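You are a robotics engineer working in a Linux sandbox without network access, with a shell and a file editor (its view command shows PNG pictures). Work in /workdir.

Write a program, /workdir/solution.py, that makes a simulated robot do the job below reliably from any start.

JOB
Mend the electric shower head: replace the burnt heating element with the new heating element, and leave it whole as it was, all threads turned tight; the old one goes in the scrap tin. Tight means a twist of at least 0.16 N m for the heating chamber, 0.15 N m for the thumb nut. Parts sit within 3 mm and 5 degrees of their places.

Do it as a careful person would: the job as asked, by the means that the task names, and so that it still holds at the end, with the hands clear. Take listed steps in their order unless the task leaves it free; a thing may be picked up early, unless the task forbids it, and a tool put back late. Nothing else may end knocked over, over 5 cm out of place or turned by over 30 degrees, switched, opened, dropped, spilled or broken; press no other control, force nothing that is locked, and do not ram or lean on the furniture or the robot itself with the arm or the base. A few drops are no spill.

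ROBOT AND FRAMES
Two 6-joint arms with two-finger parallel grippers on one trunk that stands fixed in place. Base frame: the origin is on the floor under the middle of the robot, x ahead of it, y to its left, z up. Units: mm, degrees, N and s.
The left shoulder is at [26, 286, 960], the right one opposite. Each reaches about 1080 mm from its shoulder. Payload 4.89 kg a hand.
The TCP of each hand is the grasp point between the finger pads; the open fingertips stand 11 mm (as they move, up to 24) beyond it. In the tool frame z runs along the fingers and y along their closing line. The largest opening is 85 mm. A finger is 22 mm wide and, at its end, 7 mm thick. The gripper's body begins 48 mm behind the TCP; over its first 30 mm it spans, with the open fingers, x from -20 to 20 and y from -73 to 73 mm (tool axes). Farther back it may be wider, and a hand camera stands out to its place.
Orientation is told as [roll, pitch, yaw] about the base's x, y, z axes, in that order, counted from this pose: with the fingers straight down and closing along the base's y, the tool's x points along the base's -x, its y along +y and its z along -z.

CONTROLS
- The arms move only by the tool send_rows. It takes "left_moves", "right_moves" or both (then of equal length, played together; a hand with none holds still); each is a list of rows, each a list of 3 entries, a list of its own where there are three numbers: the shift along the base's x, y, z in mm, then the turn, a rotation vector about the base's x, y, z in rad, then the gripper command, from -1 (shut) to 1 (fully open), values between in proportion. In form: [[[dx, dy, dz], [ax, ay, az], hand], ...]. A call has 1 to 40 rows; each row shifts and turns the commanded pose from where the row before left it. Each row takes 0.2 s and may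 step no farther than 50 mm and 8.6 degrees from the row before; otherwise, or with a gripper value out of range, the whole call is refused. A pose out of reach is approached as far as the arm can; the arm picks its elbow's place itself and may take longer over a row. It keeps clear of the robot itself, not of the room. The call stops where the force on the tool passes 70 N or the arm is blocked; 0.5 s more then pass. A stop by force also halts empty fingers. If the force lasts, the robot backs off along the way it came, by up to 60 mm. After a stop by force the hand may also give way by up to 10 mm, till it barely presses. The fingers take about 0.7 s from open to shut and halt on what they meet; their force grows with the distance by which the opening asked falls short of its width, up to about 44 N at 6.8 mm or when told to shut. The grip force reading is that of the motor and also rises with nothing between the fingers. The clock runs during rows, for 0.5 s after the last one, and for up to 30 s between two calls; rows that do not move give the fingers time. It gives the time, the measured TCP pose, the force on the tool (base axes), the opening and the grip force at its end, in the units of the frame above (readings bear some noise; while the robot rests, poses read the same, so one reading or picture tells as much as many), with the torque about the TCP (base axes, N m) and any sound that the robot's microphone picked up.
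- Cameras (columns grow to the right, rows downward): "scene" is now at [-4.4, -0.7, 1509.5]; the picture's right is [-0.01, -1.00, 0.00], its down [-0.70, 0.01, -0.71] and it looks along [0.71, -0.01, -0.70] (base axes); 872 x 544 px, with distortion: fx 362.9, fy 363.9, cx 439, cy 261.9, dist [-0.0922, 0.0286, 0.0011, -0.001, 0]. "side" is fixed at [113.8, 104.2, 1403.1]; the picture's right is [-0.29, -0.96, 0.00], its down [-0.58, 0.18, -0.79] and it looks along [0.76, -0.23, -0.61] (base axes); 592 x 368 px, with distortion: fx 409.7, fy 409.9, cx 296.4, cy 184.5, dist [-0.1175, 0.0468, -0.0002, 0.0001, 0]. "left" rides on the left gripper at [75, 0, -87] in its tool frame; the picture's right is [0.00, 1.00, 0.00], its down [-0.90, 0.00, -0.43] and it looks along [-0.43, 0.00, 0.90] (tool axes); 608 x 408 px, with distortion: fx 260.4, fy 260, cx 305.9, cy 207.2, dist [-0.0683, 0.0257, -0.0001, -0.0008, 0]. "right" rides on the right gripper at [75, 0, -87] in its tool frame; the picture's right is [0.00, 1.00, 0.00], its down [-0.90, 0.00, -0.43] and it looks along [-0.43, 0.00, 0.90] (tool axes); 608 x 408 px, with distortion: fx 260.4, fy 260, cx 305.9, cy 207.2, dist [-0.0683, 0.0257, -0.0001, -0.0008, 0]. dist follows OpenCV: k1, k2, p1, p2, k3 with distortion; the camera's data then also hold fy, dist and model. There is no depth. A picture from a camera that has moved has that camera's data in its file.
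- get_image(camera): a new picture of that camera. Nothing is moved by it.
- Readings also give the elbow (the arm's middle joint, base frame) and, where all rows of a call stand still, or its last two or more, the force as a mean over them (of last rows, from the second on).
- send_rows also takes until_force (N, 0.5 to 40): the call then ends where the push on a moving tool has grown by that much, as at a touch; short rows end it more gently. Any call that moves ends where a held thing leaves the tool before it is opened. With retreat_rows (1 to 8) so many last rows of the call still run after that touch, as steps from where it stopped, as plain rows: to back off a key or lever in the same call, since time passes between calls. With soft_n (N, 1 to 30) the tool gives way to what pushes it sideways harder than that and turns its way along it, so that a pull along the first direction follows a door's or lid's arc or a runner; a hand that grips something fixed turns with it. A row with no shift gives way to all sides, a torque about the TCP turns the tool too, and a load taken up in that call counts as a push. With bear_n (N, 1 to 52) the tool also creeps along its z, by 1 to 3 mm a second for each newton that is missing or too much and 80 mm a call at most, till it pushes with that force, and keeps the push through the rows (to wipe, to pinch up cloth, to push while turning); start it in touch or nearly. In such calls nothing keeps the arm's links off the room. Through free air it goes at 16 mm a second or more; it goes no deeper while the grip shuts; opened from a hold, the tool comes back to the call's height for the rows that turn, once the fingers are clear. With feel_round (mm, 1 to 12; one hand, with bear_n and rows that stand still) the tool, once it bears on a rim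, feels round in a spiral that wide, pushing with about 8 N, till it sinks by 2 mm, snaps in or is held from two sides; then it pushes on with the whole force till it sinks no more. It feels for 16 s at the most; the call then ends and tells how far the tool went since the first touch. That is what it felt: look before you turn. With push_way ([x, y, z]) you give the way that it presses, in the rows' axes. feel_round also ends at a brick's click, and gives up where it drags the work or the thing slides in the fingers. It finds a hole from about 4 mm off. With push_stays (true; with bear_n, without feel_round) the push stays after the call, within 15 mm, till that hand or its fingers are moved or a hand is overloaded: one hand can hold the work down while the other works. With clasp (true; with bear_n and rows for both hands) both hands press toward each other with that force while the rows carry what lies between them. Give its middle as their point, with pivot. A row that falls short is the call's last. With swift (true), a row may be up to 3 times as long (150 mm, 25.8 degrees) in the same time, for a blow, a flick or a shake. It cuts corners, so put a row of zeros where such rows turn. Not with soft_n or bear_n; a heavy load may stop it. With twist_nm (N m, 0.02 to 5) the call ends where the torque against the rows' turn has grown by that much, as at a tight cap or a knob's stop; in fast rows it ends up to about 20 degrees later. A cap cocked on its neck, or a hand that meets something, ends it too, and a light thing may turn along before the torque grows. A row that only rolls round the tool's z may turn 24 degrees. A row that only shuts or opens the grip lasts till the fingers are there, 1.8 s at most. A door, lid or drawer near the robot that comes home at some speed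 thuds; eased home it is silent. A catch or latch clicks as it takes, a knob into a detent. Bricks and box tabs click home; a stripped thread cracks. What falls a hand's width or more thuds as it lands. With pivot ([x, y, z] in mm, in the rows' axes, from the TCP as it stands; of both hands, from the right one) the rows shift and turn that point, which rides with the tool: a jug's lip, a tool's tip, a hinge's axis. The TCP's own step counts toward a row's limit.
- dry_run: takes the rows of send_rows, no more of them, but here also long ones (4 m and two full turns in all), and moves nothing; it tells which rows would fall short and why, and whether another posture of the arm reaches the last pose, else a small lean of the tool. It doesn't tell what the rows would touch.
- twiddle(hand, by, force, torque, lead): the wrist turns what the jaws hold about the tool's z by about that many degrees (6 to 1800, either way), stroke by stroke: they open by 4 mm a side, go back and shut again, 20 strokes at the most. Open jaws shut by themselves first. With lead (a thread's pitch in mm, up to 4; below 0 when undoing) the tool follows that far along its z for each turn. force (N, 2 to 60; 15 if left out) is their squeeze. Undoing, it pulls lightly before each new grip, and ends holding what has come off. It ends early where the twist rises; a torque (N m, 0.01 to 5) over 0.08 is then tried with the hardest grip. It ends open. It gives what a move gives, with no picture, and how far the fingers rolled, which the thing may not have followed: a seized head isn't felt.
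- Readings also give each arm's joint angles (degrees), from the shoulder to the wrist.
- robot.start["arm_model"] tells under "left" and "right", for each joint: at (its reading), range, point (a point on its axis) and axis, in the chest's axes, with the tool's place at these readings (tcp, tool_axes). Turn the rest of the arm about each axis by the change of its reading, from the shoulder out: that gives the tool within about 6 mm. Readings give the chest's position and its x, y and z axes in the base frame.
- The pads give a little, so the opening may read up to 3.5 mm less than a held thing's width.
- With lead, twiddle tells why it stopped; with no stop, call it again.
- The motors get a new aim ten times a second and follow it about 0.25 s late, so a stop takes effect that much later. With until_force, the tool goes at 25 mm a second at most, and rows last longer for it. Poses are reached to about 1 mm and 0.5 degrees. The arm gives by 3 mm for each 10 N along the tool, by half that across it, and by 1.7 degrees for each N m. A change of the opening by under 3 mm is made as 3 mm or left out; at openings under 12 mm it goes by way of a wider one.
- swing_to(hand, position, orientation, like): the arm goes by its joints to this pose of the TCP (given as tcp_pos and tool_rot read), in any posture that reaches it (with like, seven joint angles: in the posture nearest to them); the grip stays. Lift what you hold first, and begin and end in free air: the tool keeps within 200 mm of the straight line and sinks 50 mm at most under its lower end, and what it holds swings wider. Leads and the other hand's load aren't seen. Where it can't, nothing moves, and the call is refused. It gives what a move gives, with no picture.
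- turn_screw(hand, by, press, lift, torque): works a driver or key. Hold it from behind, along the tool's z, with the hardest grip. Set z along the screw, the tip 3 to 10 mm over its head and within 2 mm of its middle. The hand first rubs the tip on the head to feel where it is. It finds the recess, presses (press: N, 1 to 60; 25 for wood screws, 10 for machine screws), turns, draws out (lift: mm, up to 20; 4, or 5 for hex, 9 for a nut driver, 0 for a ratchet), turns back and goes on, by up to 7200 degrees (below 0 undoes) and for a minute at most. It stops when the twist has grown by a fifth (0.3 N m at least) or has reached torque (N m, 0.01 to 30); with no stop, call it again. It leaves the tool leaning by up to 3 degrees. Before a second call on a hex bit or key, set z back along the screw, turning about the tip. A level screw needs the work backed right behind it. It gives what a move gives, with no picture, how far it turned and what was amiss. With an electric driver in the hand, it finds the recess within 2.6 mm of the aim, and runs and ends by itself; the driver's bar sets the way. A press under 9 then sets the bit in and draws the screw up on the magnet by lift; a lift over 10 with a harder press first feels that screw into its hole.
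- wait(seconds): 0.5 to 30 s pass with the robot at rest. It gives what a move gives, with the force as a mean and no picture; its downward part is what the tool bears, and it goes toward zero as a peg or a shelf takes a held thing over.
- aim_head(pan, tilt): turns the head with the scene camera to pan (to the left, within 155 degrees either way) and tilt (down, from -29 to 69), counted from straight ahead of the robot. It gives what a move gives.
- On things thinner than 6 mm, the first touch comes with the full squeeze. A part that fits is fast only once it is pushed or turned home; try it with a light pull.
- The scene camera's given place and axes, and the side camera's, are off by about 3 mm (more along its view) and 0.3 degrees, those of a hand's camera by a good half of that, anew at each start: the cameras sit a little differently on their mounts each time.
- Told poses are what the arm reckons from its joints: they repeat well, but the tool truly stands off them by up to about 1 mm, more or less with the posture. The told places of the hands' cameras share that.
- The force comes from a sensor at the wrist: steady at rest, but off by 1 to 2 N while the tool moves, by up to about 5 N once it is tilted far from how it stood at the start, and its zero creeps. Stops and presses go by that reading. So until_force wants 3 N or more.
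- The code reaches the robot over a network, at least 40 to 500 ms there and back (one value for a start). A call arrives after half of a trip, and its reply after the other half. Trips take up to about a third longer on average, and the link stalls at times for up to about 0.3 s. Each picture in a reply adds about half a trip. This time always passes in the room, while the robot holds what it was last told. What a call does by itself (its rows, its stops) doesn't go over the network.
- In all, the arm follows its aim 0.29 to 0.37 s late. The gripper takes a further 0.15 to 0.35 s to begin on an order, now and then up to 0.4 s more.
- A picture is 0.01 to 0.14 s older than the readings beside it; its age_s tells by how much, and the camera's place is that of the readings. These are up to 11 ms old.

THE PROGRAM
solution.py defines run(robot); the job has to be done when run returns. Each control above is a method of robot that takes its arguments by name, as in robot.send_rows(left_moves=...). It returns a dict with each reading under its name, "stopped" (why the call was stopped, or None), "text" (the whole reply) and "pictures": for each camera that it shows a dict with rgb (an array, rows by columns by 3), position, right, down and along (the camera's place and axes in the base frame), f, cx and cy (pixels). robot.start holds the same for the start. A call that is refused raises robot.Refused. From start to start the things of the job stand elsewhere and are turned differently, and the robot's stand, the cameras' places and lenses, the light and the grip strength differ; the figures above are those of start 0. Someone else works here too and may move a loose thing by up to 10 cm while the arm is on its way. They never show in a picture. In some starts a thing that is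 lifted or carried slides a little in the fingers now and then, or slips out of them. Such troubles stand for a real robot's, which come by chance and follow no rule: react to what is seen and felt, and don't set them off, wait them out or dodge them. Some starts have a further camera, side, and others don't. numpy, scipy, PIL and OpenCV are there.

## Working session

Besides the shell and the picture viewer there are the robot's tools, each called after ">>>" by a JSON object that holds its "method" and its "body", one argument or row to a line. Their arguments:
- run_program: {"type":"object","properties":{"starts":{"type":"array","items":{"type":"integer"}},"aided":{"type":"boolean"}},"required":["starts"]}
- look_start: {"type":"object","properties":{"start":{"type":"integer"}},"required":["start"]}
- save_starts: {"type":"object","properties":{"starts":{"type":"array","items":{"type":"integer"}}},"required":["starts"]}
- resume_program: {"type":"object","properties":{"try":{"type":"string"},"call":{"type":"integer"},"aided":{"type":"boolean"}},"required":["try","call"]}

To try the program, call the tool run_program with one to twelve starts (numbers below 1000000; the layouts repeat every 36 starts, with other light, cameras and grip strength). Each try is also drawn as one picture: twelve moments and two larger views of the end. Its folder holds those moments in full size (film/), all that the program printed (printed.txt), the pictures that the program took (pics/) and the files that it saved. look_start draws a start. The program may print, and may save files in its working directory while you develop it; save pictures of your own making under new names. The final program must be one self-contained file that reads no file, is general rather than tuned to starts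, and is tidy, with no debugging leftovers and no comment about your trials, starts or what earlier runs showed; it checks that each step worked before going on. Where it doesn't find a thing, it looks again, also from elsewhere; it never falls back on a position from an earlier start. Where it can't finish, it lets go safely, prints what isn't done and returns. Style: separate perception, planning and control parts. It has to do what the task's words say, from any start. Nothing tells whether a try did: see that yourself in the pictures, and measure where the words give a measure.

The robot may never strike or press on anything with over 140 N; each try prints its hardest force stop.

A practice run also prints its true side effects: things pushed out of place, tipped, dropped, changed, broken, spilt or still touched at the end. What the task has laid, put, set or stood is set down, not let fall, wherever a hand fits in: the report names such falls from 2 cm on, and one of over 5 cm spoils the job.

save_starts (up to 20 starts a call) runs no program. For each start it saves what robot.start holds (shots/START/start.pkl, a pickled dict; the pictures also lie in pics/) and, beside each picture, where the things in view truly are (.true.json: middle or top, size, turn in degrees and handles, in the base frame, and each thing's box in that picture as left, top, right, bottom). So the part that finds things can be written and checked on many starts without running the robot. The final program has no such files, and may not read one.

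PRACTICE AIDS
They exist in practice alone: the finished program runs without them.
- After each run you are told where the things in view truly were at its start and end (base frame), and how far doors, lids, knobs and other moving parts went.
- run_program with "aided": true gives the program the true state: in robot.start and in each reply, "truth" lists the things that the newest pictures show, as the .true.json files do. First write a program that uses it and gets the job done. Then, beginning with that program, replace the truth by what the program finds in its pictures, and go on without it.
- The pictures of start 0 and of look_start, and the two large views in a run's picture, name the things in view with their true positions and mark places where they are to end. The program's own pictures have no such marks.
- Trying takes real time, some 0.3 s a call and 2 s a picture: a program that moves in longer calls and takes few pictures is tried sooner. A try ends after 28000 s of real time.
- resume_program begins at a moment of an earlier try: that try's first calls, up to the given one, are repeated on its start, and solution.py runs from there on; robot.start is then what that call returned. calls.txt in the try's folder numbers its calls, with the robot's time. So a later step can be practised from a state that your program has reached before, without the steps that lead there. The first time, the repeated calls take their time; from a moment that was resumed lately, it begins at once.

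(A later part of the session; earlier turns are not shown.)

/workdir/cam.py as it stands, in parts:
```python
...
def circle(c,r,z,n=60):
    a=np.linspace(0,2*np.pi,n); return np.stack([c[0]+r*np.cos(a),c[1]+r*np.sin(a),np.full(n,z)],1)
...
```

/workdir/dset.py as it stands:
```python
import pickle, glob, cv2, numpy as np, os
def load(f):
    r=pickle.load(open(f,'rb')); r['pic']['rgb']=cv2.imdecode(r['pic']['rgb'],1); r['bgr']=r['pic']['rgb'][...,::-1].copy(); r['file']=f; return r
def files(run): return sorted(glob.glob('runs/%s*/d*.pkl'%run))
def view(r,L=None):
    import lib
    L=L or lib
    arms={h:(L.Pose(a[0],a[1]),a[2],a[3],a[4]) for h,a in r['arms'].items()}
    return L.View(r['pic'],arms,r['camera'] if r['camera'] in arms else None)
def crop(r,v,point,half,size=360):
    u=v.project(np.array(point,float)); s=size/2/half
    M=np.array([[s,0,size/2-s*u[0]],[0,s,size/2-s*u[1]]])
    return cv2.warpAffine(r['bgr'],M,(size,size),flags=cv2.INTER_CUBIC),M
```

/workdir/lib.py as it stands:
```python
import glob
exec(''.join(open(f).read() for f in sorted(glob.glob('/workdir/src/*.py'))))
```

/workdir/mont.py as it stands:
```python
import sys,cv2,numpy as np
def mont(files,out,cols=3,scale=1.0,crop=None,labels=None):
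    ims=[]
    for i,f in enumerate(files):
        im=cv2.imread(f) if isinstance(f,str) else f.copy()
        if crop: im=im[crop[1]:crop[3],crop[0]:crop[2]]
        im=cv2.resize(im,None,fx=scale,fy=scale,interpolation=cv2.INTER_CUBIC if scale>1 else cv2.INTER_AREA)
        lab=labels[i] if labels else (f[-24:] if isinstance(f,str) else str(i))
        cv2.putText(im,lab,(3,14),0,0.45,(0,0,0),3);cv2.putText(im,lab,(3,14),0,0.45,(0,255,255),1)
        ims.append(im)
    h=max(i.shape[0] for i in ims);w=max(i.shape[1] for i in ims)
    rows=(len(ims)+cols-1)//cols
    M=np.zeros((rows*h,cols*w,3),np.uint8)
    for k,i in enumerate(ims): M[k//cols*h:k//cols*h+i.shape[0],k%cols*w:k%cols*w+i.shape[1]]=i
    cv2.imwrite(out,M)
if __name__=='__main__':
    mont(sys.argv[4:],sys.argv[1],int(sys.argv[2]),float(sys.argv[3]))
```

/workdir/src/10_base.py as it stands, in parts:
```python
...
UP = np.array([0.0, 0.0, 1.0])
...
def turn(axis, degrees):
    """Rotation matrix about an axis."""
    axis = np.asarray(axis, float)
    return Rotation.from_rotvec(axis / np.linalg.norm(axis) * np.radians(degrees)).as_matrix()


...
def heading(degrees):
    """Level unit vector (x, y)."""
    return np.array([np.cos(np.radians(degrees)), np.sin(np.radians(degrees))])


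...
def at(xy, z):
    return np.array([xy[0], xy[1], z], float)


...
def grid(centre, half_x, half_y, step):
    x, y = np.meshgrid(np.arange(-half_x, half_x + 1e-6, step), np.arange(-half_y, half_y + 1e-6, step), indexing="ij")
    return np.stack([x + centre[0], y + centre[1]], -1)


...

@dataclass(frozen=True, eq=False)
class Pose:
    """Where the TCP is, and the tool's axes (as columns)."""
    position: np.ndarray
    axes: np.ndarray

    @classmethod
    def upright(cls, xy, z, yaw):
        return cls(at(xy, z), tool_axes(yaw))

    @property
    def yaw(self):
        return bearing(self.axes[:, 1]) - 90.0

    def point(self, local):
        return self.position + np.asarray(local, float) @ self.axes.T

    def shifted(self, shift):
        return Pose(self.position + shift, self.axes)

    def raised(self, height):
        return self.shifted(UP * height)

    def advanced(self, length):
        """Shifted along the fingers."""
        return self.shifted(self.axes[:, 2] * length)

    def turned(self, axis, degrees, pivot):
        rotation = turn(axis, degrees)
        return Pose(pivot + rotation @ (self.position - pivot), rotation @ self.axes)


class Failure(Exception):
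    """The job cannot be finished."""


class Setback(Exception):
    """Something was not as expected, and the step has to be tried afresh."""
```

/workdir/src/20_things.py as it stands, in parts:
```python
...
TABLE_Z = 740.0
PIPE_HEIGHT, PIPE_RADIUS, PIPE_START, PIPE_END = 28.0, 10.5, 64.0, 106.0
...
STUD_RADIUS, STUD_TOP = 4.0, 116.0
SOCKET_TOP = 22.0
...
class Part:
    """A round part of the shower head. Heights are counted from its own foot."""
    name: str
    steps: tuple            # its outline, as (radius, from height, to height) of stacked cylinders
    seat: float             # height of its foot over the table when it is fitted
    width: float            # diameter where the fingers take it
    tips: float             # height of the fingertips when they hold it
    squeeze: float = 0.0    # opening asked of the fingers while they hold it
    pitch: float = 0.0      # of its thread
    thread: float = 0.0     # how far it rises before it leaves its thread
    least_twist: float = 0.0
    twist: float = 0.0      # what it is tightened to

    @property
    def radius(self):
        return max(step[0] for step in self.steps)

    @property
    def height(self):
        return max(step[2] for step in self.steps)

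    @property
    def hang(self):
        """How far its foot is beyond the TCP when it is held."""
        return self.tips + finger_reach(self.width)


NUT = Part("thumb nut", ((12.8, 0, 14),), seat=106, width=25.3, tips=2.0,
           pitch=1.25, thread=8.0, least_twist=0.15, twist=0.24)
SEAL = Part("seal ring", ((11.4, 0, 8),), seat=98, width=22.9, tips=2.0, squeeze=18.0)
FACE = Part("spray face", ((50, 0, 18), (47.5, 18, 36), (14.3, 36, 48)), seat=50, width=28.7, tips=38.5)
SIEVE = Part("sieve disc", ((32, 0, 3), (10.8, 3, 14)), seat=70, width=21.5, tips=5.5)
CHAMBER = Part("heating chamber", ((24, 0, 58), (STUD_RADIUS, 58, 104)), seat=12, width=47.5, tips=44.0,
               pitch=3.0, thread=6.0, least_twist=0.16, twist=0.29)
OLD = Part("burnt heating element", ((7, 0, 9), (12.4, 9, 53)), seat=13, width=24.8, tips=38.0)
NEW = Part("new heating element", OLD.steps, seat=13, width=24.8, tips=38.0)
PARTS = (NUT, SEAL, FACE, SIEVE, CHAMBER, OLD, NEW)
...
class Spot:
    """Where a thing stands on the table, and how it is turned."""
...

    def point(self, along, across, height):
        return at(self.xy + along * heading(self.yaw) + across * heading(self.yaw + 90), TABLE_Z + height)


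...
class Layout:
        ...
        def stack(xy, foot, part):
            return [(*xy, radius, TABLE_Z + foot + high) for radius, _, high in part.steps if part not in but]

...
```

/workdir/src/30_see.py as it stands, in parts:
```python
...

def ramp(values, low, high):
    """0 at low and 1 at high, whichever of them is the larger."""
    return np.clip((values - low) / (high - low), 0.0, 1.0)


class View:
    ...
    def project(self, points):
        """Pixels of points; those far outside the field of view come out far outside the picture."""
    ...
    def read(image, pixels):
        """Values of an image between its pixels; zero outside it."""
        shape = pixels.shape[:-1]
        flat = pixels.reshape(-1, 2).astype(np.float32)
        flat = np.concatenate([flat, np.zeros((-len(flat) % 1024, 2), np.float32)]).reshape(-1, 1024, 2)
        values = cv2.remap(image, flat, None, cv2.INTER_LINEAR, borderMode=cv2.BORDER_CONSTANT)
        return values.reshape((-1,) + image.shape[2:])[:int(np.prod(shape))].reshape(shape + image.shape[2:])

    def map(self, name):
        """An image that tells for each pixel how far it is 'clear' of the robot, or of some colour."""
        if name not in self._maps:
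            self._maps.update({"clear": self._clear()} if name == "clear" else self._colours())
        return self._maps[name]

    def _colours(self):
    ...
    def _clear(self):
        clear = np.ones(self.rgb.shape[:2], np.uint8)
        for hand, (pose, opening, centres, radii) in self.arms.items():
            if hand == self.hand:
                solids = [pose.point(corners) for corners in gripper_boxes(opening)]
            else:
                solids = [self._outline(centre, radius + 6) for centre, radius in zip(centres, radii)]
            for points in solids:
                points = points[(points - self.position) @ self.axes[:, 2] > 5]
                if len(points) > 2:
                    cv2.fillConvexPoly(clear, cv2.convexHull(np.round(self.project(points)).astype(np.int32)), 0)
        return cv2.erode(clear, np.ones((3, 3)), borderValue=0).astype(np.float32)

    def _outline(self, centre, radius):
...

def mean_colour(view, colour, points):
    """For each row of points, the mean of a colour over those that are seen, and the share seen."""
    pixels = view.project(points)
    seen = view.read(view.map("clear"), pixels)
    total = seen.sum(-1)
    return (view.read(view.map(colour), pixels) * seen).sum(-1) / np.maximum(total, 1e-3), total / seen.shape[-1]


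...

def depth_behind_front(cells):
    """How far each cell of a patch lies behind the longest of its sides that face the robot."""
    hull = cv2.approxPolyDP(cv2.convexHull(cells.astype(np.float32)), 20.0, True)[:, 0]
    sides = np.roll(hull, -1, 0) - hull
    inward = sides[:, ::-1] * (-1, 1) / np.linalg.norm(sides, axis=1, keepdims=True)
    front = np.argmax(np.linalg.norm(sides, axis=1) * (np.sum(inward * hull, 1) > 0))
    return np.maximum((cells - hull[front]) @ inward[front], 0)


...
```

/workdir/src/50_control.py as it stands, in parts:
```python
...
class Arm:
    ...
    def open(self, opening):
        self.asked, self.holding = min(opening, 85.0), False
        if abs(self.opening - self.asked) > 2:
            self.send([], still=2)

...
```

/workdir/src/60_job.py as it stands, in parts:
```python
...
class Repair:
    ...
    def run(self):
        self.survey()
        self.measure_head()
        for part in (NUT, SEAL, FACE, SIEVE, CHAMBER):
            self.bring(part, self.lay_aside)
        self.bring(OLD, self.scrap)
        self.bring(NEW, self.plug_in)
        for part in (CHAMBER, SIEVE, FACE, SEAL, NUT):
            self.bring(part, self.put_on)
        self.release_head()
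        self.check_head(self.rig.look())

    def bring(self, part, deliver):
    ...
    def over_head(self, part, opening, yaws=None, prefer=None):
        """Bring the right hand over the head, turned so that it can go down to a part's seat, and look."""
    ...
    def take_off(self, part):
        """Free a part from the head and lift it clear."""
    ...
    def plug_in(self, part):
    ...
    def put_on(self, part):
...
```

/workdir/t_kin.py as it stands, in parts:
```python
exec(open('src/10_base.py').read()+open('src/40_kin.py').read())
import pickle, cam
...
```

View /workdir/v/m1.png

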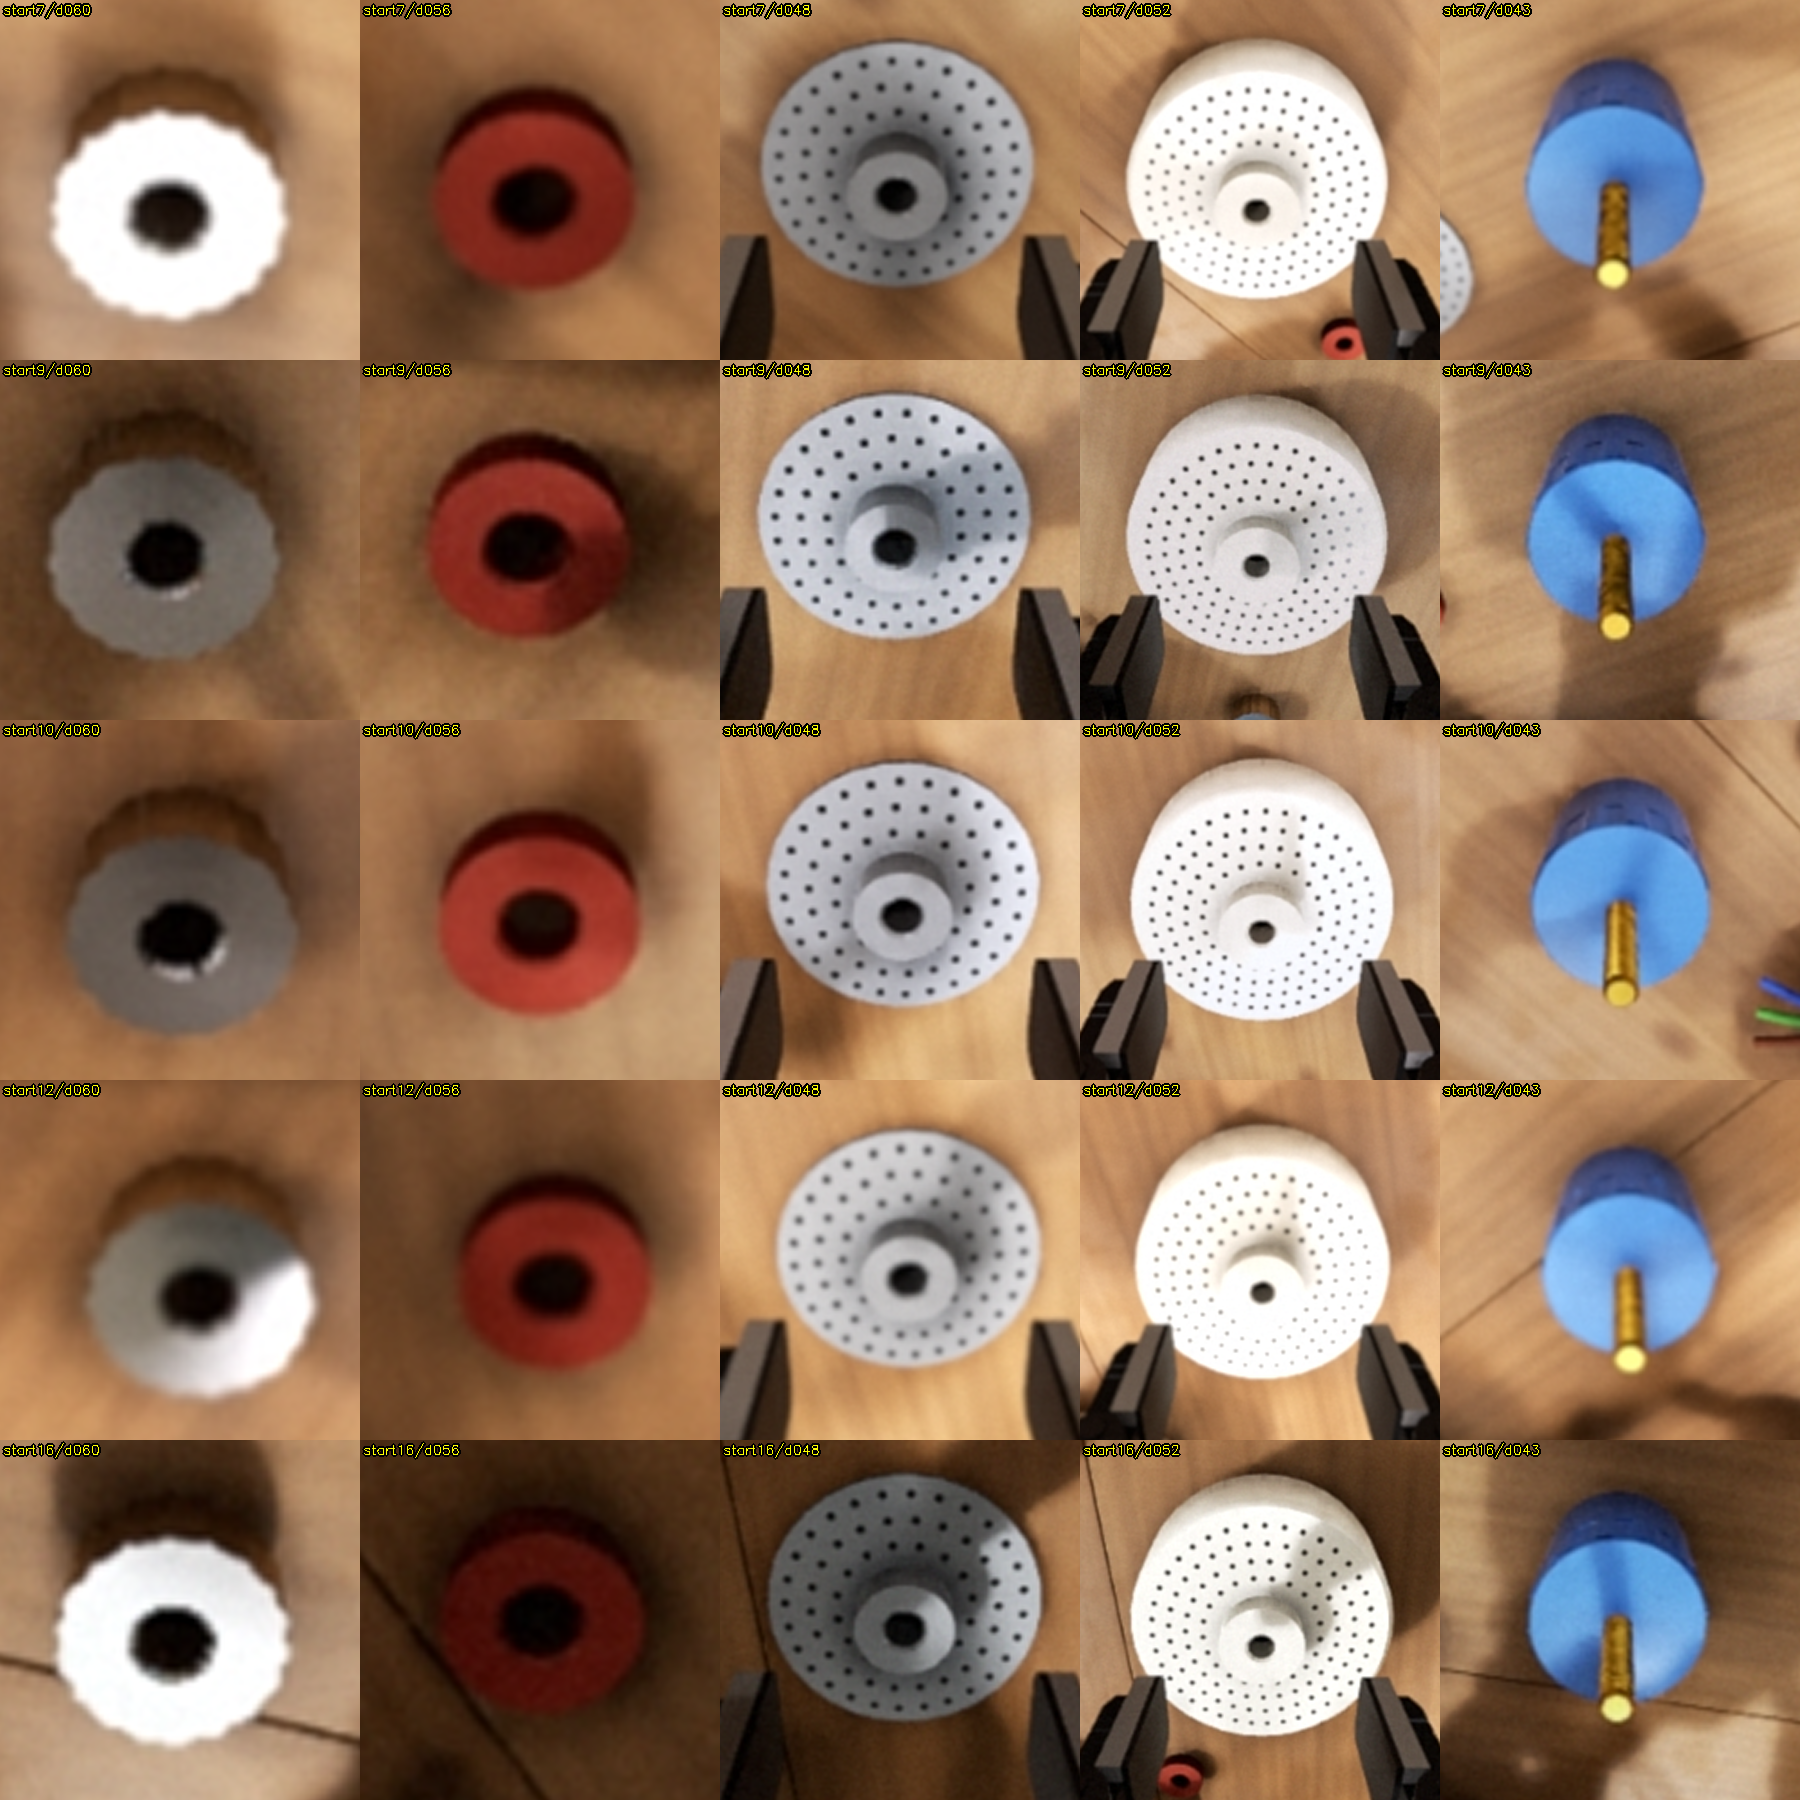

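```bash
cd /workdir; python3 - <<'EOF'
from dset import *
from mont import mont
ims=[];lab=[]
for s in (9,12,16):
    R=[load(f) for f in sorted(glob.glob('runs/016_start%d/d*.pkl'%s))]
    for key,held,z,half in (('measure_head',0,810,110),('bring(ring)/take_off(ring)/over_head(ring)',0,820,90),('bring(disc)/take_off(disc)/over_head(disc)',0,800,80),('bring(chamber)/take_off(chamber)/over_head(chamber)',0,800,80),('bring(burnt)/take_off(burnt)/over_head(burnt)',0,790,100),
        ('bring(nut)/put_on(nut)',1,850,90),('bring(ring)/put_on(ring)/over_head(ring)',1,850,90),('bring(disc)/put_on(disc)/over_head(disc)',1,830,100),('bring(chamber)/put_on(chamber)',1,840,130),('bring(new)/plug_in(new)/hold_head',1,800,150)):
        r=[r for r in R if r['where']==key and bool(r['held'])==bool(held)][-1 if key=='measure_head' else 0]
        ims.append(crop(r,view(r),[*r['head'][0],z],half,330)[0]); lab.append(r['file'][9:-4])
mont(ims,'v/m1.png',5,1,None,lab)
EOF
```

```text
(no output)
```

View /workdir/v/m1.png

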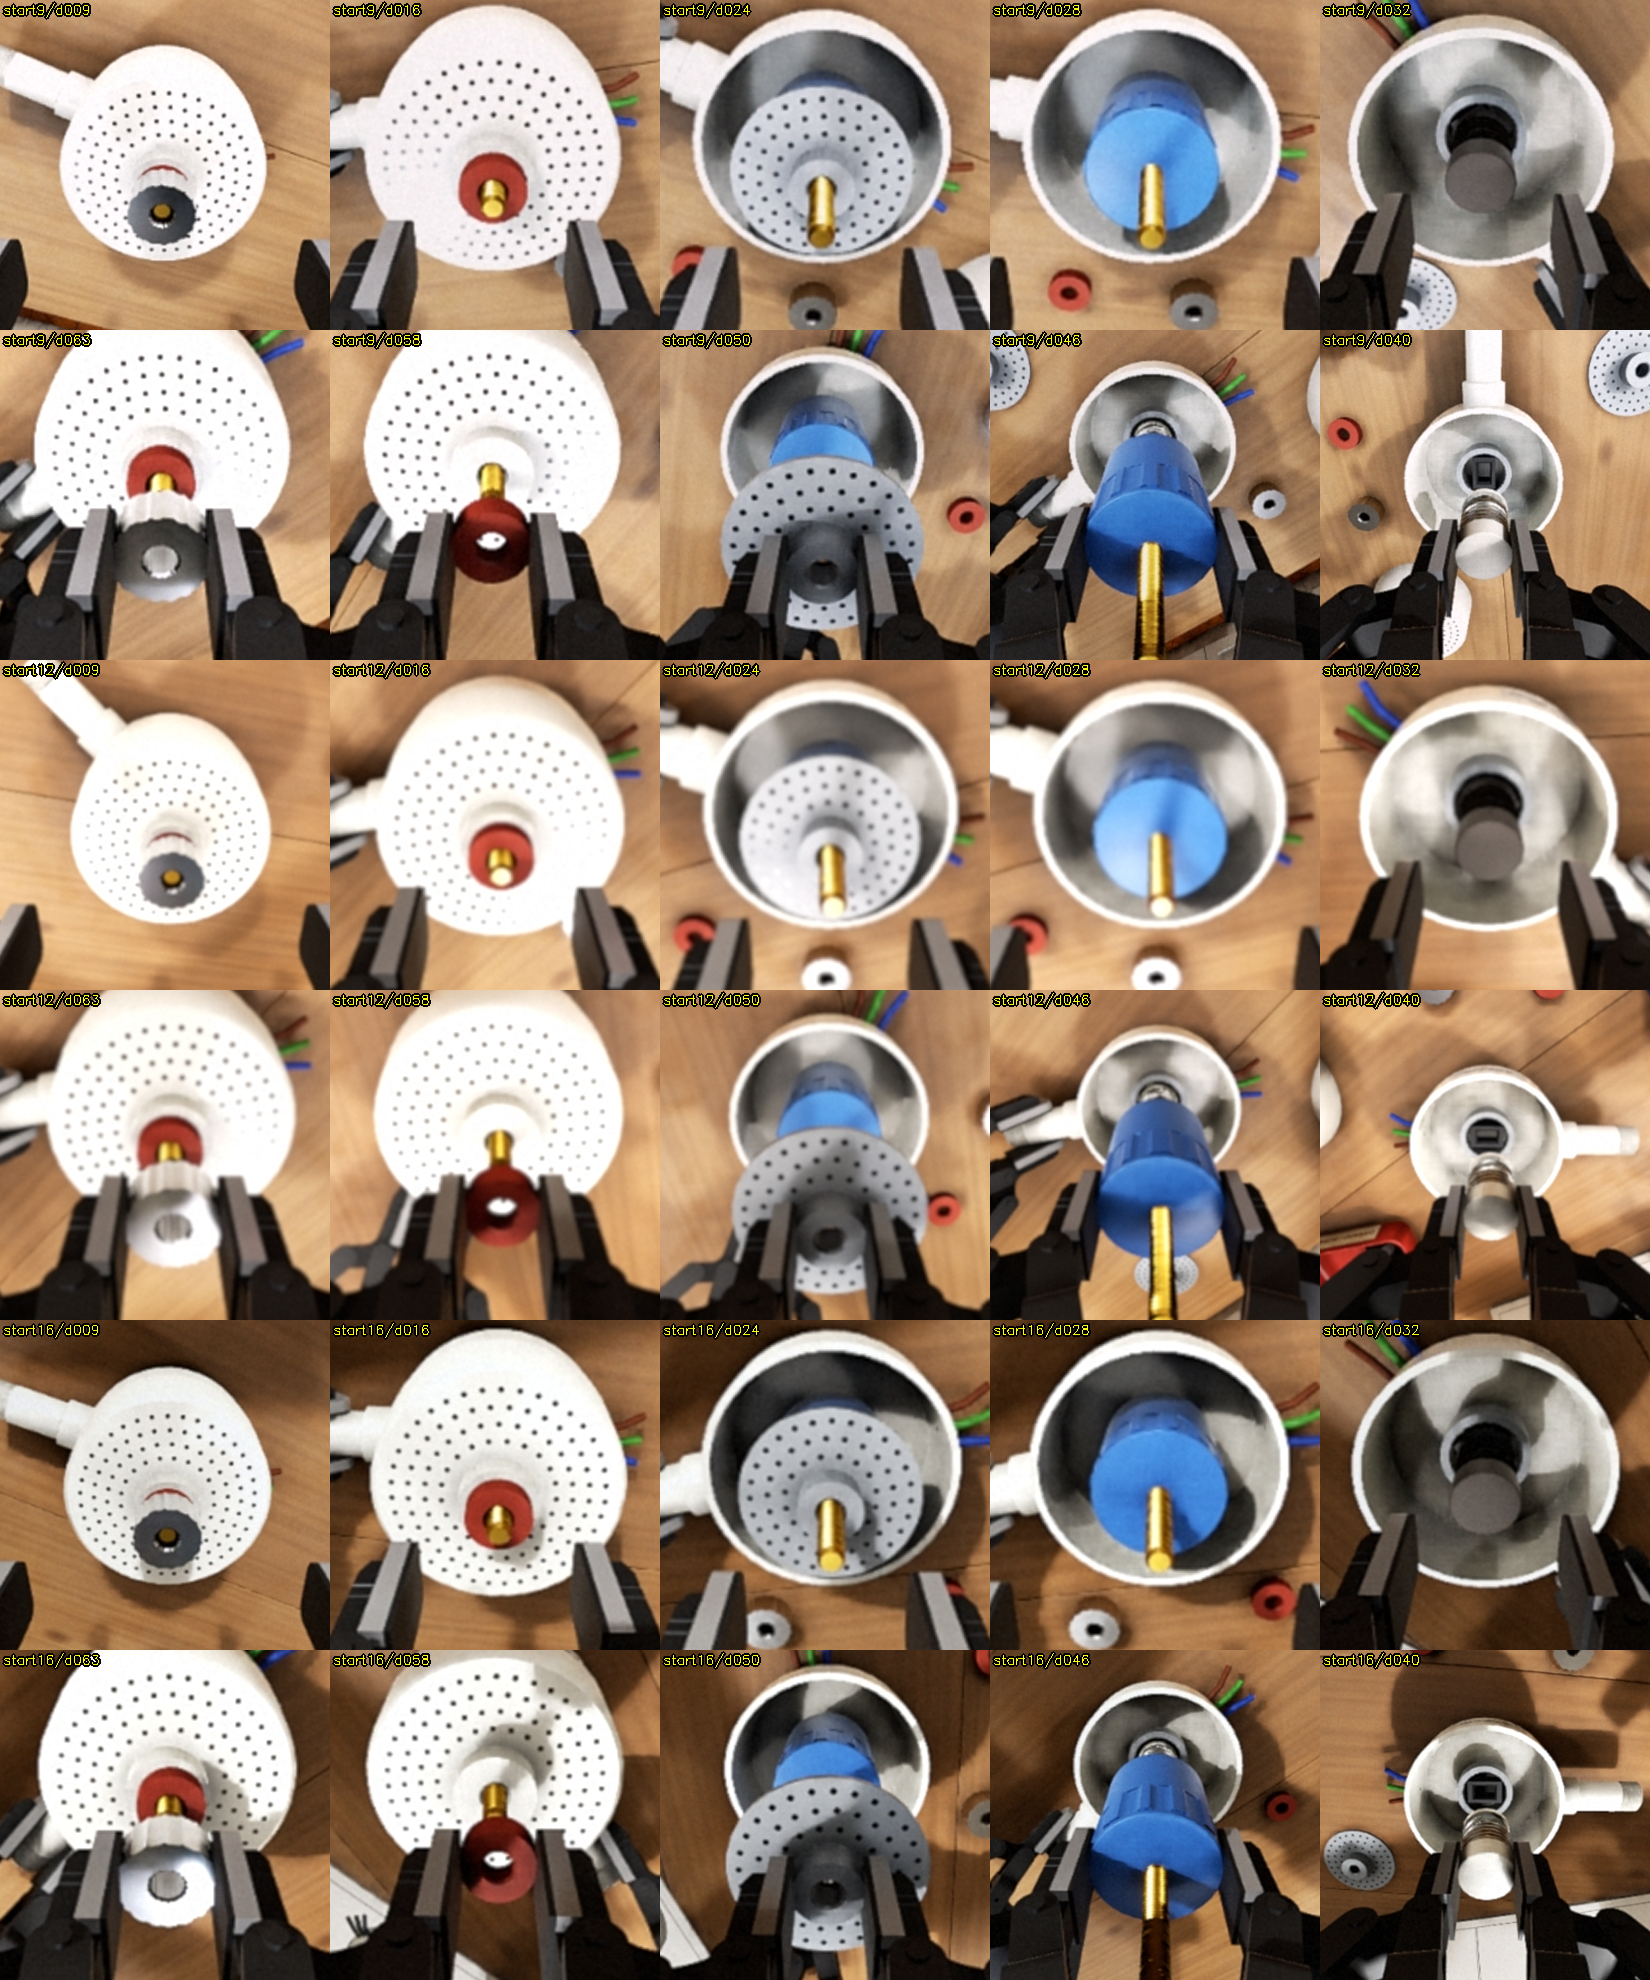

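```bash
cd /workdir; python3 - <<'EOF'
from dset import *
from mont import mont
import pickle
ims=[];lab=[]
r=pickle.load(open('runs/015_start4/e01.pkl','rb')); ims.append(cv2.resize(r['pic']['rgb'][190:320,70:200,::-1],(600,600),interpolation=cv2.INTER_CUBIC)); lab.append('side')
for run,i,name,half in (('011_start0',27,'shower body',150),('011_start0',15,'shower body',200),('016_start9',36,'spares block',90),('016_start9',37,'spares block',90),('016_start9',38,'spares block',70),('016_start9',34,'scrap tin',130),('016_start9',35,'scrap tin',130),('016_start12',35,'scrap tin',130)):
    r=load('runs/%s/d%03d.pkl'%(run,i)); t=r['truth'].get(name)
    if t: ims.append(crop(r,view(r),t['centre'],half,600)[0]); lab.append(r['file'][9:-4]+r['where'][-20:])
mont(ims,'v/m1.png',3,1,None,lab)
EOF
```

```text
(no output)
```

View /workdir/v/m1.png

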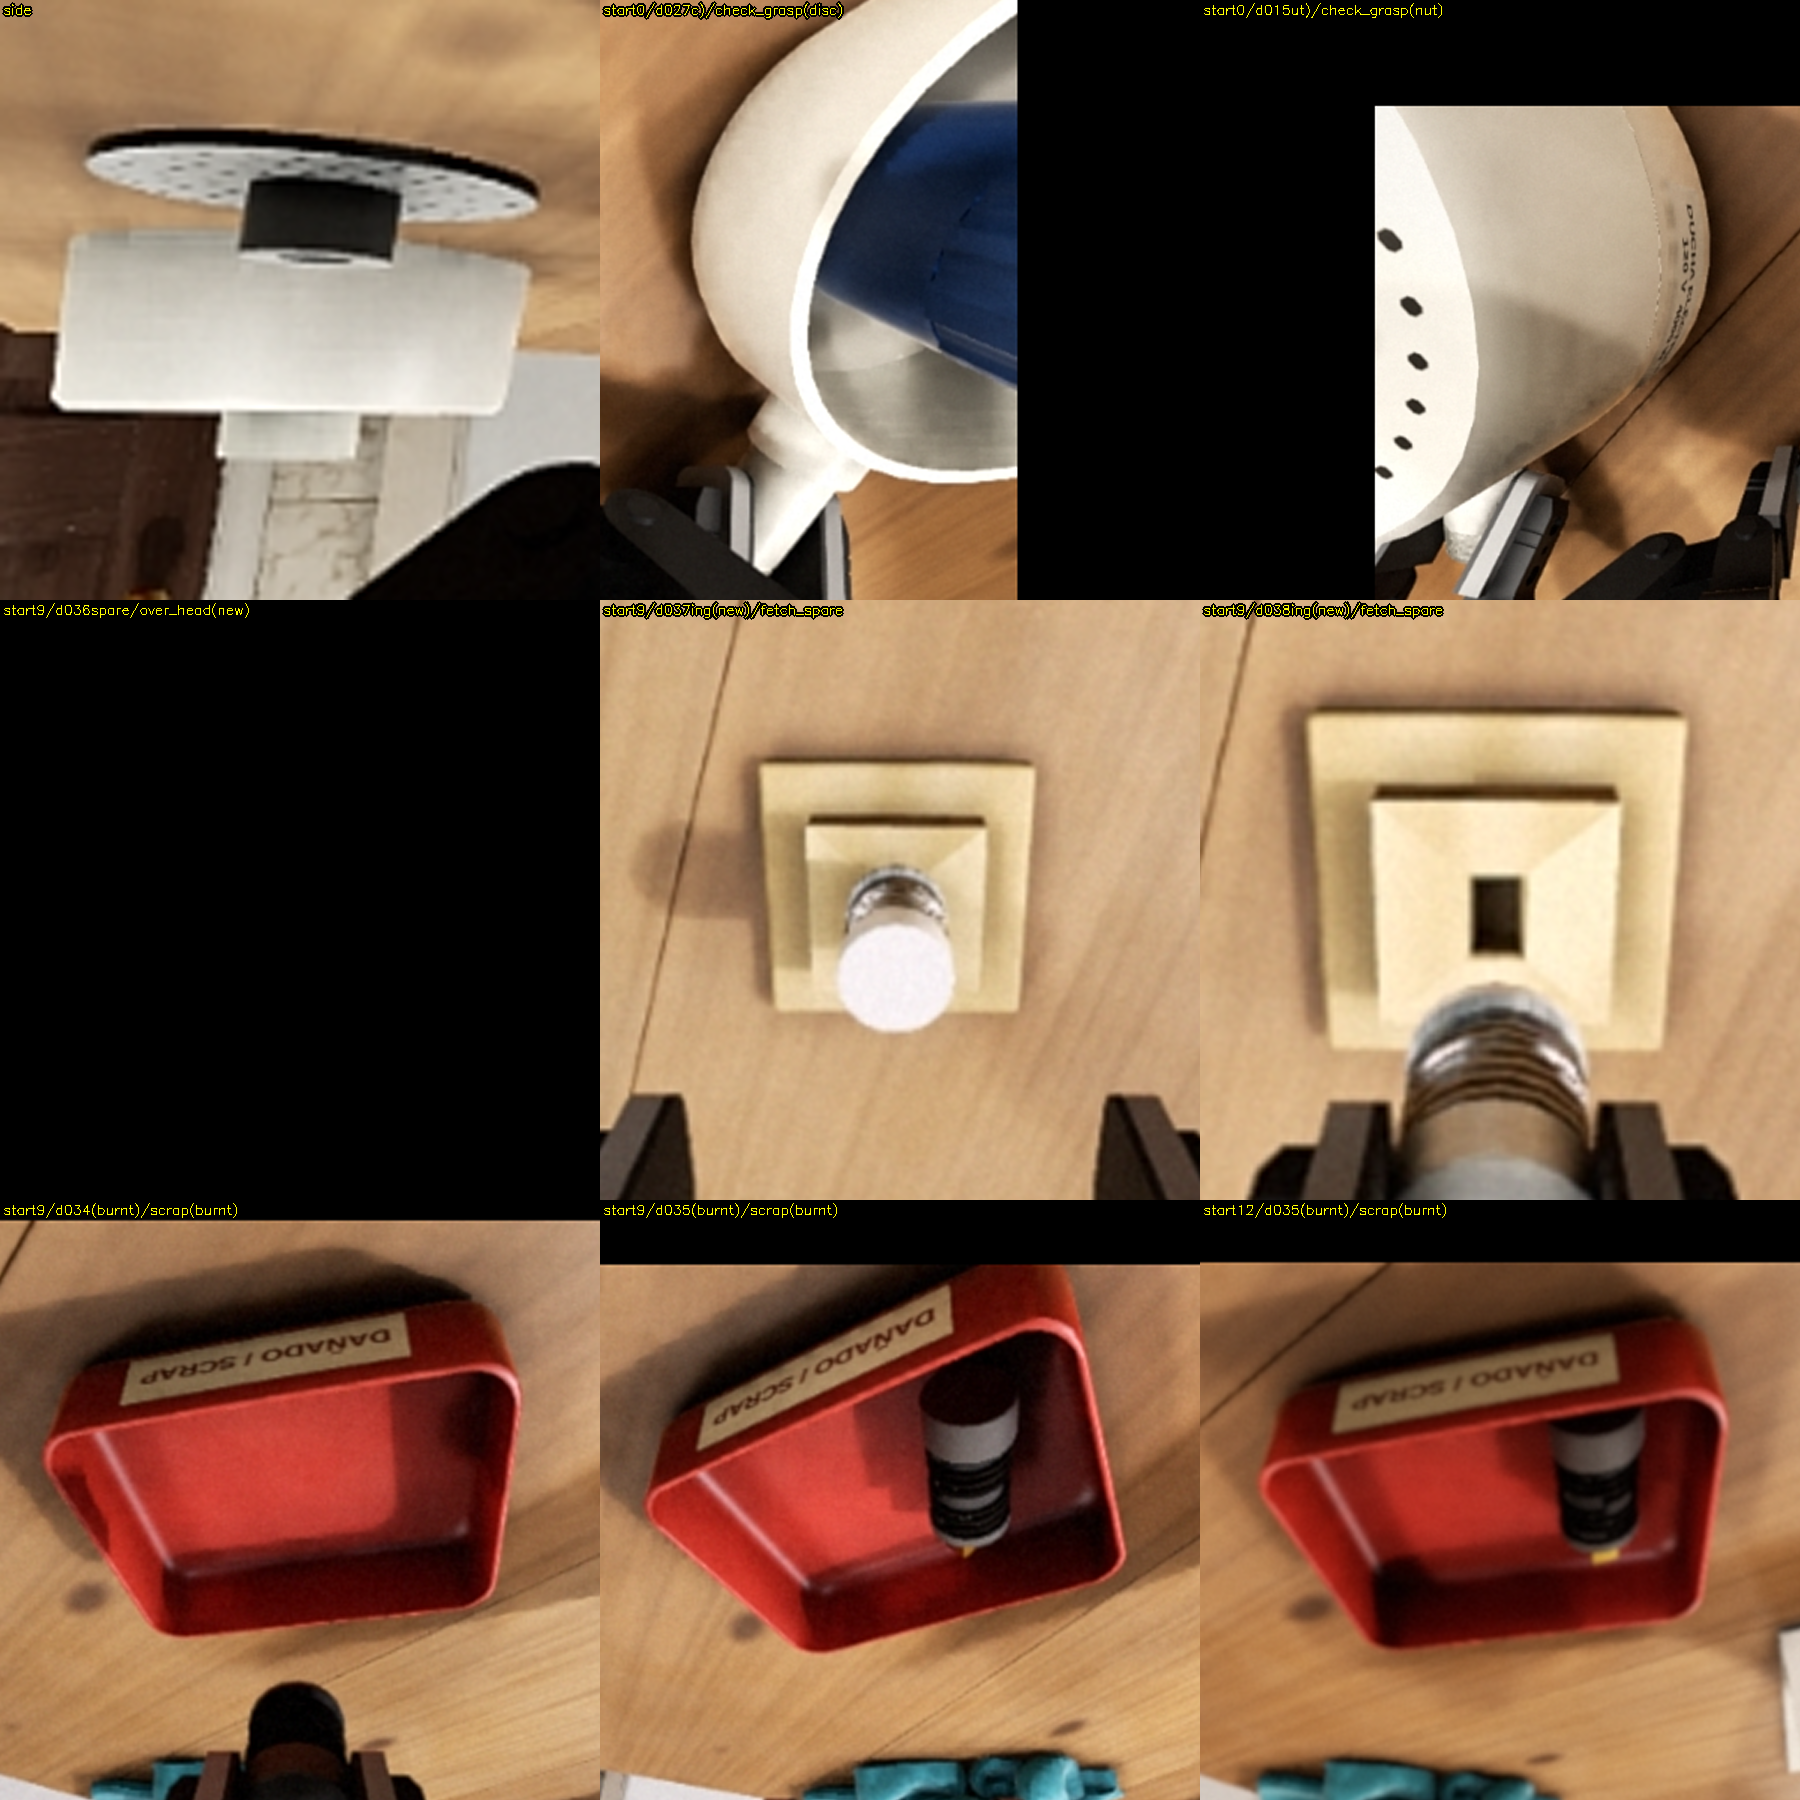

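```bash
cd /workdir; python3 - <<'EOF'
s=open('src/30_see.py').read()
a=s.index('def mean_colour'); b=s.index('def depth_behind_front')
table=s[b:]
s=s[:a].rstrip()+'\n'
open('src/38_table.py','w').write('\n\n'+table)
s=s.replace('''        """An image that tells for each pixel how far it is 'clear' of the robot, or of some colour."""
        if name not in self._maps:
            self._maps.update({"clear": self._clear()} if name == "clear" else self._colours())
        return self._maps[name]
''','''        """An image that tells for each pixel how far it is 'clear' of the robot or of some colour, or its 'slant'."""
        if name not in self._maps:
            self._maps.update({"clear": self._clear, "slant": self._slant}.get(name, self._colours)())
        return self._maps[name]

    def _slant(self):
        """The way in which the colour changes, as a vector of twice the angle that is short where it is faint."""
        smooth = cv2.GaussianBlur(np.sqrt(self.rgb + 0.02), (0, 0), 0.7)
        dx, dy = (cv2.Sobel(smooth, -1, *order, scale=1 / 8) for order in ((1, 0), (0, 1)))
        xx, yy, xy = (cv2.GaussianBlur((a * b).sum(2), (0, 0), 0.8) for a, b in ((dx, dx), (dy, dy), (dx, dy)))
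        return dict(slant=np.dstack([xx - yy, 2 * xy]) / (xx + yy + FAINT_EDGE ** 2)[..., None])

    def edges_near(self, pixels, normals, reach):
        """Along each normal, the offset of the sharpest change of colour within reach, and how plain it is."""
        offsets = np.arange(-reach - 1.0, reach + 1.01, 0.25)
        across = pixels[:, None] + normals[:, None] * offsets[:, None]
        along = normals[:, None, ::-1] * (1, -1)
        colours = np.mean([self.read(self.rgb, across + along * side) for side in (-1.0, 0.0, 1.0)], 0)
        change = np.linalg.norm(ndimage.gaussian_filter1d(colours, 2.2, axis=1, order=1, mode="nearest"), axis=2) * 4
        peaks = (change[:, 1:-1] > change[:, :-2]) & (change[:, 1:-1] >= change[:, 2:]) & (np.abs(offsets[1:-1]) <= reach)
        best = np.argmax(peaks * change[:, 1:-1] * np.exp(-(offsets[1:-1] / reach) ** 2), 1)
        rows = np.arange(len(best))
        before, top, after = (change[rows, best + step] for step in range(3))
        between = 0.125 * (after - before) / np.maximum(2 * top - before - after, 1e-9)
        plain = peaks[rows, best] * ramp(top, FAINT_EDGE, 4 * FAINT_EDGE) * (self.read(self.map("clear"), pixels) > 0.99)
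        return offsets[best + 1] + np.clip(between, -0.25, 0.25), plain
''')
s=s.replace('''        return cv2.erode(clear, np.ones((3, 3)), borderValue=0).astype(np.float32)
''','''        return dict(clear=cv2.erode(clear, np.ones((3, 3)), borderValue=0).astype(np.float32))
''')
s=s.replace('''def ramp(values''','''FAINT_EDGE = 0.014      # change of colour for each pixel that grain and noise stay under


def ramp(values''')
open('src/30_see.py','w').write(s)
open('src/33_shape.py','w').write('''

@dataclass(frozen=True, eq=False)
class Turned:
    """A round piece. Its profile of (radius, height) goes up the outside and inward over the top."""
    profile: tuple
    place: Pose = Pose(np.zeros(3), np.eye(3))

    def lifted(self, height):
        return Turned(self.profile, self.place.raised(height))

    def strokes(self, eye):
        """Short pieces (n by 2 by 3) of the rims and outlines that show from there."""
        profile, eye = np.array(self.profile, float), self.place.local(eye)
        runs = np.diff(profile, axis=0)
        normals = runs[:, ::-1] * (1, -1) / np.linalg.norm(runs, axis=1, keepdims=True)
        toward, far, strokes = np.arctan2(eye[1], eye[0]), np.hypot(*eye[:2]), []

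        def spot(radius, z, angle):
            return np.stack(np.broadcast_arrays(radius * np.cos(toward + angle), radius * np.sin(toward + angle), z), -1)

        for (radius, z), below, above in zip(profile[1:], normals, normals[1:]):
            angles = np.linspace(0, 2 * np.pi, int(14 + 1.6 * radius), endpoint=False)
            lower, upper = (n[0] * (far * np.cos(angles) - radius) + n[1] * (eye[2] - z) > 0 for n in (below, above))
            convex = below[0] * above[1] > below[1] * above[0]
            shown = convex & ((lower != upper) | (lower & upper & (below @ above < 0.6)))
            strokes.append(spot(radius, z, angles[shown, None] + (-0.02, 0.02)))
        for start, run, normal in zip(profile, runs, normals):
            cosine = (start[0] - normal[1] * (eye[2] - start[1]) / max(normal[0], 1e-6)) / max(far, 1e-6)
            count = int(np.linalg.norm(run) / 4)
            if normal[0] > 0.3 and abs(cosine) < 1 and count:
                points = start + run * ((np.arange(count)[:, None, None] + [[0.45], [0.55]]) / count)
                strokes += [spot(points[..., 0], points[..., 1], side * np.arccos(cosine)) for side in (-1, 1)]
        return self.place.point(np.concatenate(strokes))

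    def hides(self, points, eye):
        """Which of some points lie behind this piece."""
        points, eye = self.place.local(points), self.place.local(eye)
        hidden = np.zeros(len(points), bool)
        for start, end in zip(self.profile, self.profile[1:]):
            for radius, z in np.linspace(start, end, 2 + int((end[1] - start[1]) / 5)) if end[1] > start[1] else ():
                share = (z - points[:, 2]) / (eye[2] - points[:, 2])
                crossing = points[:, :2] + share[:, None] * (eye[:2] - points[:, :2])
                hidden |= (share > 1e-3) & (share < 1) & (np.linalg.norm(crossing, axis=1) < radius - 0.4)
        return hidden


@dataclass(frozen=True, eq=False)
class Oblong:
    """A level rectangular edge, with its corners left out."""
    length: float
    width: float
    z: float
    corner: float = 1.5

    def strokes(self, eye):
        strokes = []
        for half, aside, order in ((self.length / 2, self.width / 2, [0, 1, 2]), (self.width / 2, self.length / 2, [1, 0, 2])):
            for along, side in product(np.linspace(self.corner - half, half - self.corner, int(3 + half / 3)), (-1, 1)):
                strokes.append(np.array([(along + step, side * aside, self.z) for step in (-0.2, 0.2)])[:, order])
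        return np.array(strokes)

    def hides(self, points, eye):
        return np.zeros(len(points), bool)


@dataclass(frozen=True, eq=False)
class Shape:
    """How a thing looks: its pieces, the hindmost first, and its colours as (name, points, least and full share)."""
    pieces: tuple
    colours: tuple = ()

    def strokes(self, view, pose):
        """Short pieces of the edges that a view shows of the thing in a pose, in the thing's own frame."""
        eye, strokes = pose.local(view.position), np.zeros((0, 2, 3))
        for piece in self.pieces:
            strokes = np.concatenate([strokes, piece.strokes(eye)])
            strokes = strokes[~piece.hides(strokes.mean(1), eye)]
        return strokes


def join(*groups):
    return np.concatenate(groups)


def drum(radius, low, high, hole=0.0):
    return Turned(((0, low), (radius, low), (radius, high), (hole, high)) + (((hole, high - 3),) if hole else ()))


PIPE = Turned(((13, 52), (13, 64), (10.5, 64), (10.5, 106), (0, 106)), Pose(UP * PIPE_HEIGHT, turn((0, 1, 0), 90)))
BODY = Turned(((0, 0), (41, 0), (47, 12), (49.5, 26), (50, 50), (46.8, 50), (46.8, 45)))
THREADED_RING = drum(20, 12, SOCKET_TOP, 16)
SOCKET = Oblong(24, 17, SOCKET_TOP)
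STUD = drum(STUD_RADIUS, 58, 104)
ELEMENT = (drum(12.4, 9, 13), drum(12.4, 39, 53))
PIECES = {
    NUT: (drum(12.7, 0, 14, 4.3),),
    SEAL: (drum(11.4, 0, 8, 4.6),),
    FACE: (Turned(((0, 0), (50, 0), (48.8, 18), (46, 36), (0, 36))), drum(14.3, 36, 48, 4.7)),
    SIEVE: (drum(32, 0, 2.5), drum(10.8, 2.5, 14, 4.6)),
    CHAMBER: (drum(24, 0, 58), STUD),
    OLD: ELEMENT, NEW: ELEMENT}
''')
s=open('src/10_base.py').read()
s=s.replace('''    def shifted(self, shift):''','''    def local(self, point):
        return (point - self.position) @ self.axes

    def shifted(self, shift):''')
open('src/10_base.py','w').write(s)
s=open('src/20_things.py').read()
s=s.replace('''        return at(self.xy + along * heading(self.yaw) + across * heading(self.yaw + 90), TABLE_Z + height)
''','''        return self.pose.point((along, across, height))
''').replace('''    def point(self, along, across, height):''','''    @property
    def pose(self):
        return Pose(at(self.xy, TABLE_Z), turn(UP, self.yaw))

    def point(self, along, across, height):''')
open('src/20_things.py','w').write(s)
open('src/35_find.py','w').write('''

def head_shape(fitted):
    """The shower head with some of its parts on it."""
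    def pieces(*parts):
        return tuple(piece.lifted(part.seat) for part in parts if part in fitted for piece in PIECES[part])

    stud = (Turned(((0, 0), (STUD_RADIUS, 0), (STUD_RADIUS, 1), (0, 1))),)
    if FACE in fitted:
        return Shape((PIPE, Turned(BODY.profile[:5] + PIECES[FACE][0].profile[2:0:-1][:0])) + pieces(FACE, SEAL, NUT))
    if CHAMBER in fitted:
        return Shape((PIPE, BODY) + pieces(CHAMBER, SIEVE))
    return Shape((PIPE, BODY, SOCKET, THREADED_RING) + pieces(OLD, NEW))


def normals_of(ends):
    """Unit normals of strokes that are given by the pixels of their ends."""
    normals = (ends[:, 1] - ends[:, 0])[:, ::-1] * (1, -1)
    return normals / np.maximum(np.linalg.norm(normals, axis=1, keepdims=True), 1e-9)


def edge_scores(views, shape, pose, shifts):
    """For each shift of a pose, the share of the shape's edges that the views bear out."""
    total, seen, count = np.zeros(len(shifts)), np.zeros(len(shifts)), 1
    for view in views:
        strokes = pose.point(shape.strokes(view, pose))
        x, y = normals_of(view.project(strokes)).T
        pixels = view.project(strokes.mean(1) + shifts[:, None])
        clear = view.read(view.map("clear"), pixels)
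        total += (clear * np.sum(view.read(view.map("slant"), pixels) * np.stack([x * x - y * y, 2 * x * y], 1), -1)).sum(1)
        seen += clear.sum(1)
        count = max(count, len(strokes))
    return total / np.maximum(seen, 0.35 * count)


def fit_edges(views, shape, place, guess, spread, reaches=(2.5, 1.5)):
    """The values, near a guess, for which the shape's edges lie best on those seen; place(values, view) is its pose."""
    values = guess = np.array(guess, float)
    for reach in reaches:
        seen = []
        for view in views:
            pose = place(values, view)
            strokes = shape.strokes(view, pose)
            ends = view.project(pose.point(strokes))
            normals = normals_of(ends)
            offsets, plain = view.edges_near(ends.mean(1), normals, reach)
            seen.append((view, strokes.mean(1), ends.mean(1) + normals * offsets[:, None], normals * plain[:, None]))

        def misfit(trial):
            misses = [np.sum((view.project(place(trial, view).point(points)) - pixels) * normals, 1)
                      for view, points, pixels, normals in seen]
            misses = np.concatenate(misses) / 0.4
            return np.concatenate([misses / (1 + misses ** 2) ** 0.4, (trial - guess) / spread])

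        values = least_squares(misfit, values, x_scale=spread, xtol=1e-6, ftol=1e-5).x
    return values
''')
EOF
cat > t_over.py <<'EOF'
from lib import *
from dset import *
from mont import mont
BY={p.name:p for p in PARTS}
def draw(r,v,shape,pose,half,size=440,z=30):
    im,M=crop(r,v,pose.point((0,0,z)),half,size)
    cl=cv2.warpAffine(v.map('clear'),M,(size,size)); im[cl<.5]=im[cl<.5]*.6+(0,0,70)
    st=pose.point(shape.strokes(v,pose)); e=v.project(st); off,pl=v.edges_near(e.mean(1),normals_of(e),1.5)
    for u,w in zip(e.mean(1),pl): cv2.circle(im,tuple(np.round((M@[*u,1])*8).astype(int)),12,(0,255,0) if w>.5 else (255,0,255),-1,cv2.LINE_AA,3)
    return im
def spot_fit(v,shape,spot):
    sh=np.column_stack([grid((0,0),5,5,1).reshape(-1,2),np.zeros(121)]); sc=edge_scores([v],shape,spot.pose,sh)
    x=fit_edges([v],shape,lambda x,view:Spot(x[:2],x[2]).pose,[*(spot.xy+sh[sc.argmax(),:2]),spot.yaw],np.array([3,3,3.]))
    return Spot(x[:2],x[2]),sc.max()
if __name__=='__main__':
  ims=[];lab=[]
  for s in (9,):
    R=[load(f) for f in sorted(glob.glob('runs/016_start%d/d*.pkl'%s))]
    for i in (6,7,8,9,16,20,24,28,32,36,42):
        r=R[i-1]; v=view(r); shape=head_shape([BY[n] for n in r['fitted']])
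        sp,sc=spot_fit(v,shape,Spot(*r['head'])); ims.append(draw(r,v,shape,sp.pose,115,z=60)); lab.append('%d %.2f %s %.1f'%(i,sc,(sp.xy-r['head'][0]).round(1),sp.yaw-r['head'][1]))
    for i,p,half in ((60,NUT,36),(56,SEAL,36),(48,SIEVE,70),(52,FACE,100),(43,CHAMBER,70)):
        r=R[i-1]; v=view(r); shape=Shape(PIECES[p]); xy=np.array(r['truth'][p.name]['centre'][:2])
        sp,sc=spot_fit(v,shape,Spot(xy)); ims.append(draw(r,v,shape,sp.pose,half,z=p.height/2)); lab.append('%d %.2f %s'%(i,sc,(sp.xy-xy).round(1)))
  mont(ims,'v/m1.png',4,1,None,lab)
EOF
python3 t_over.py
```

```text
(no output)
```

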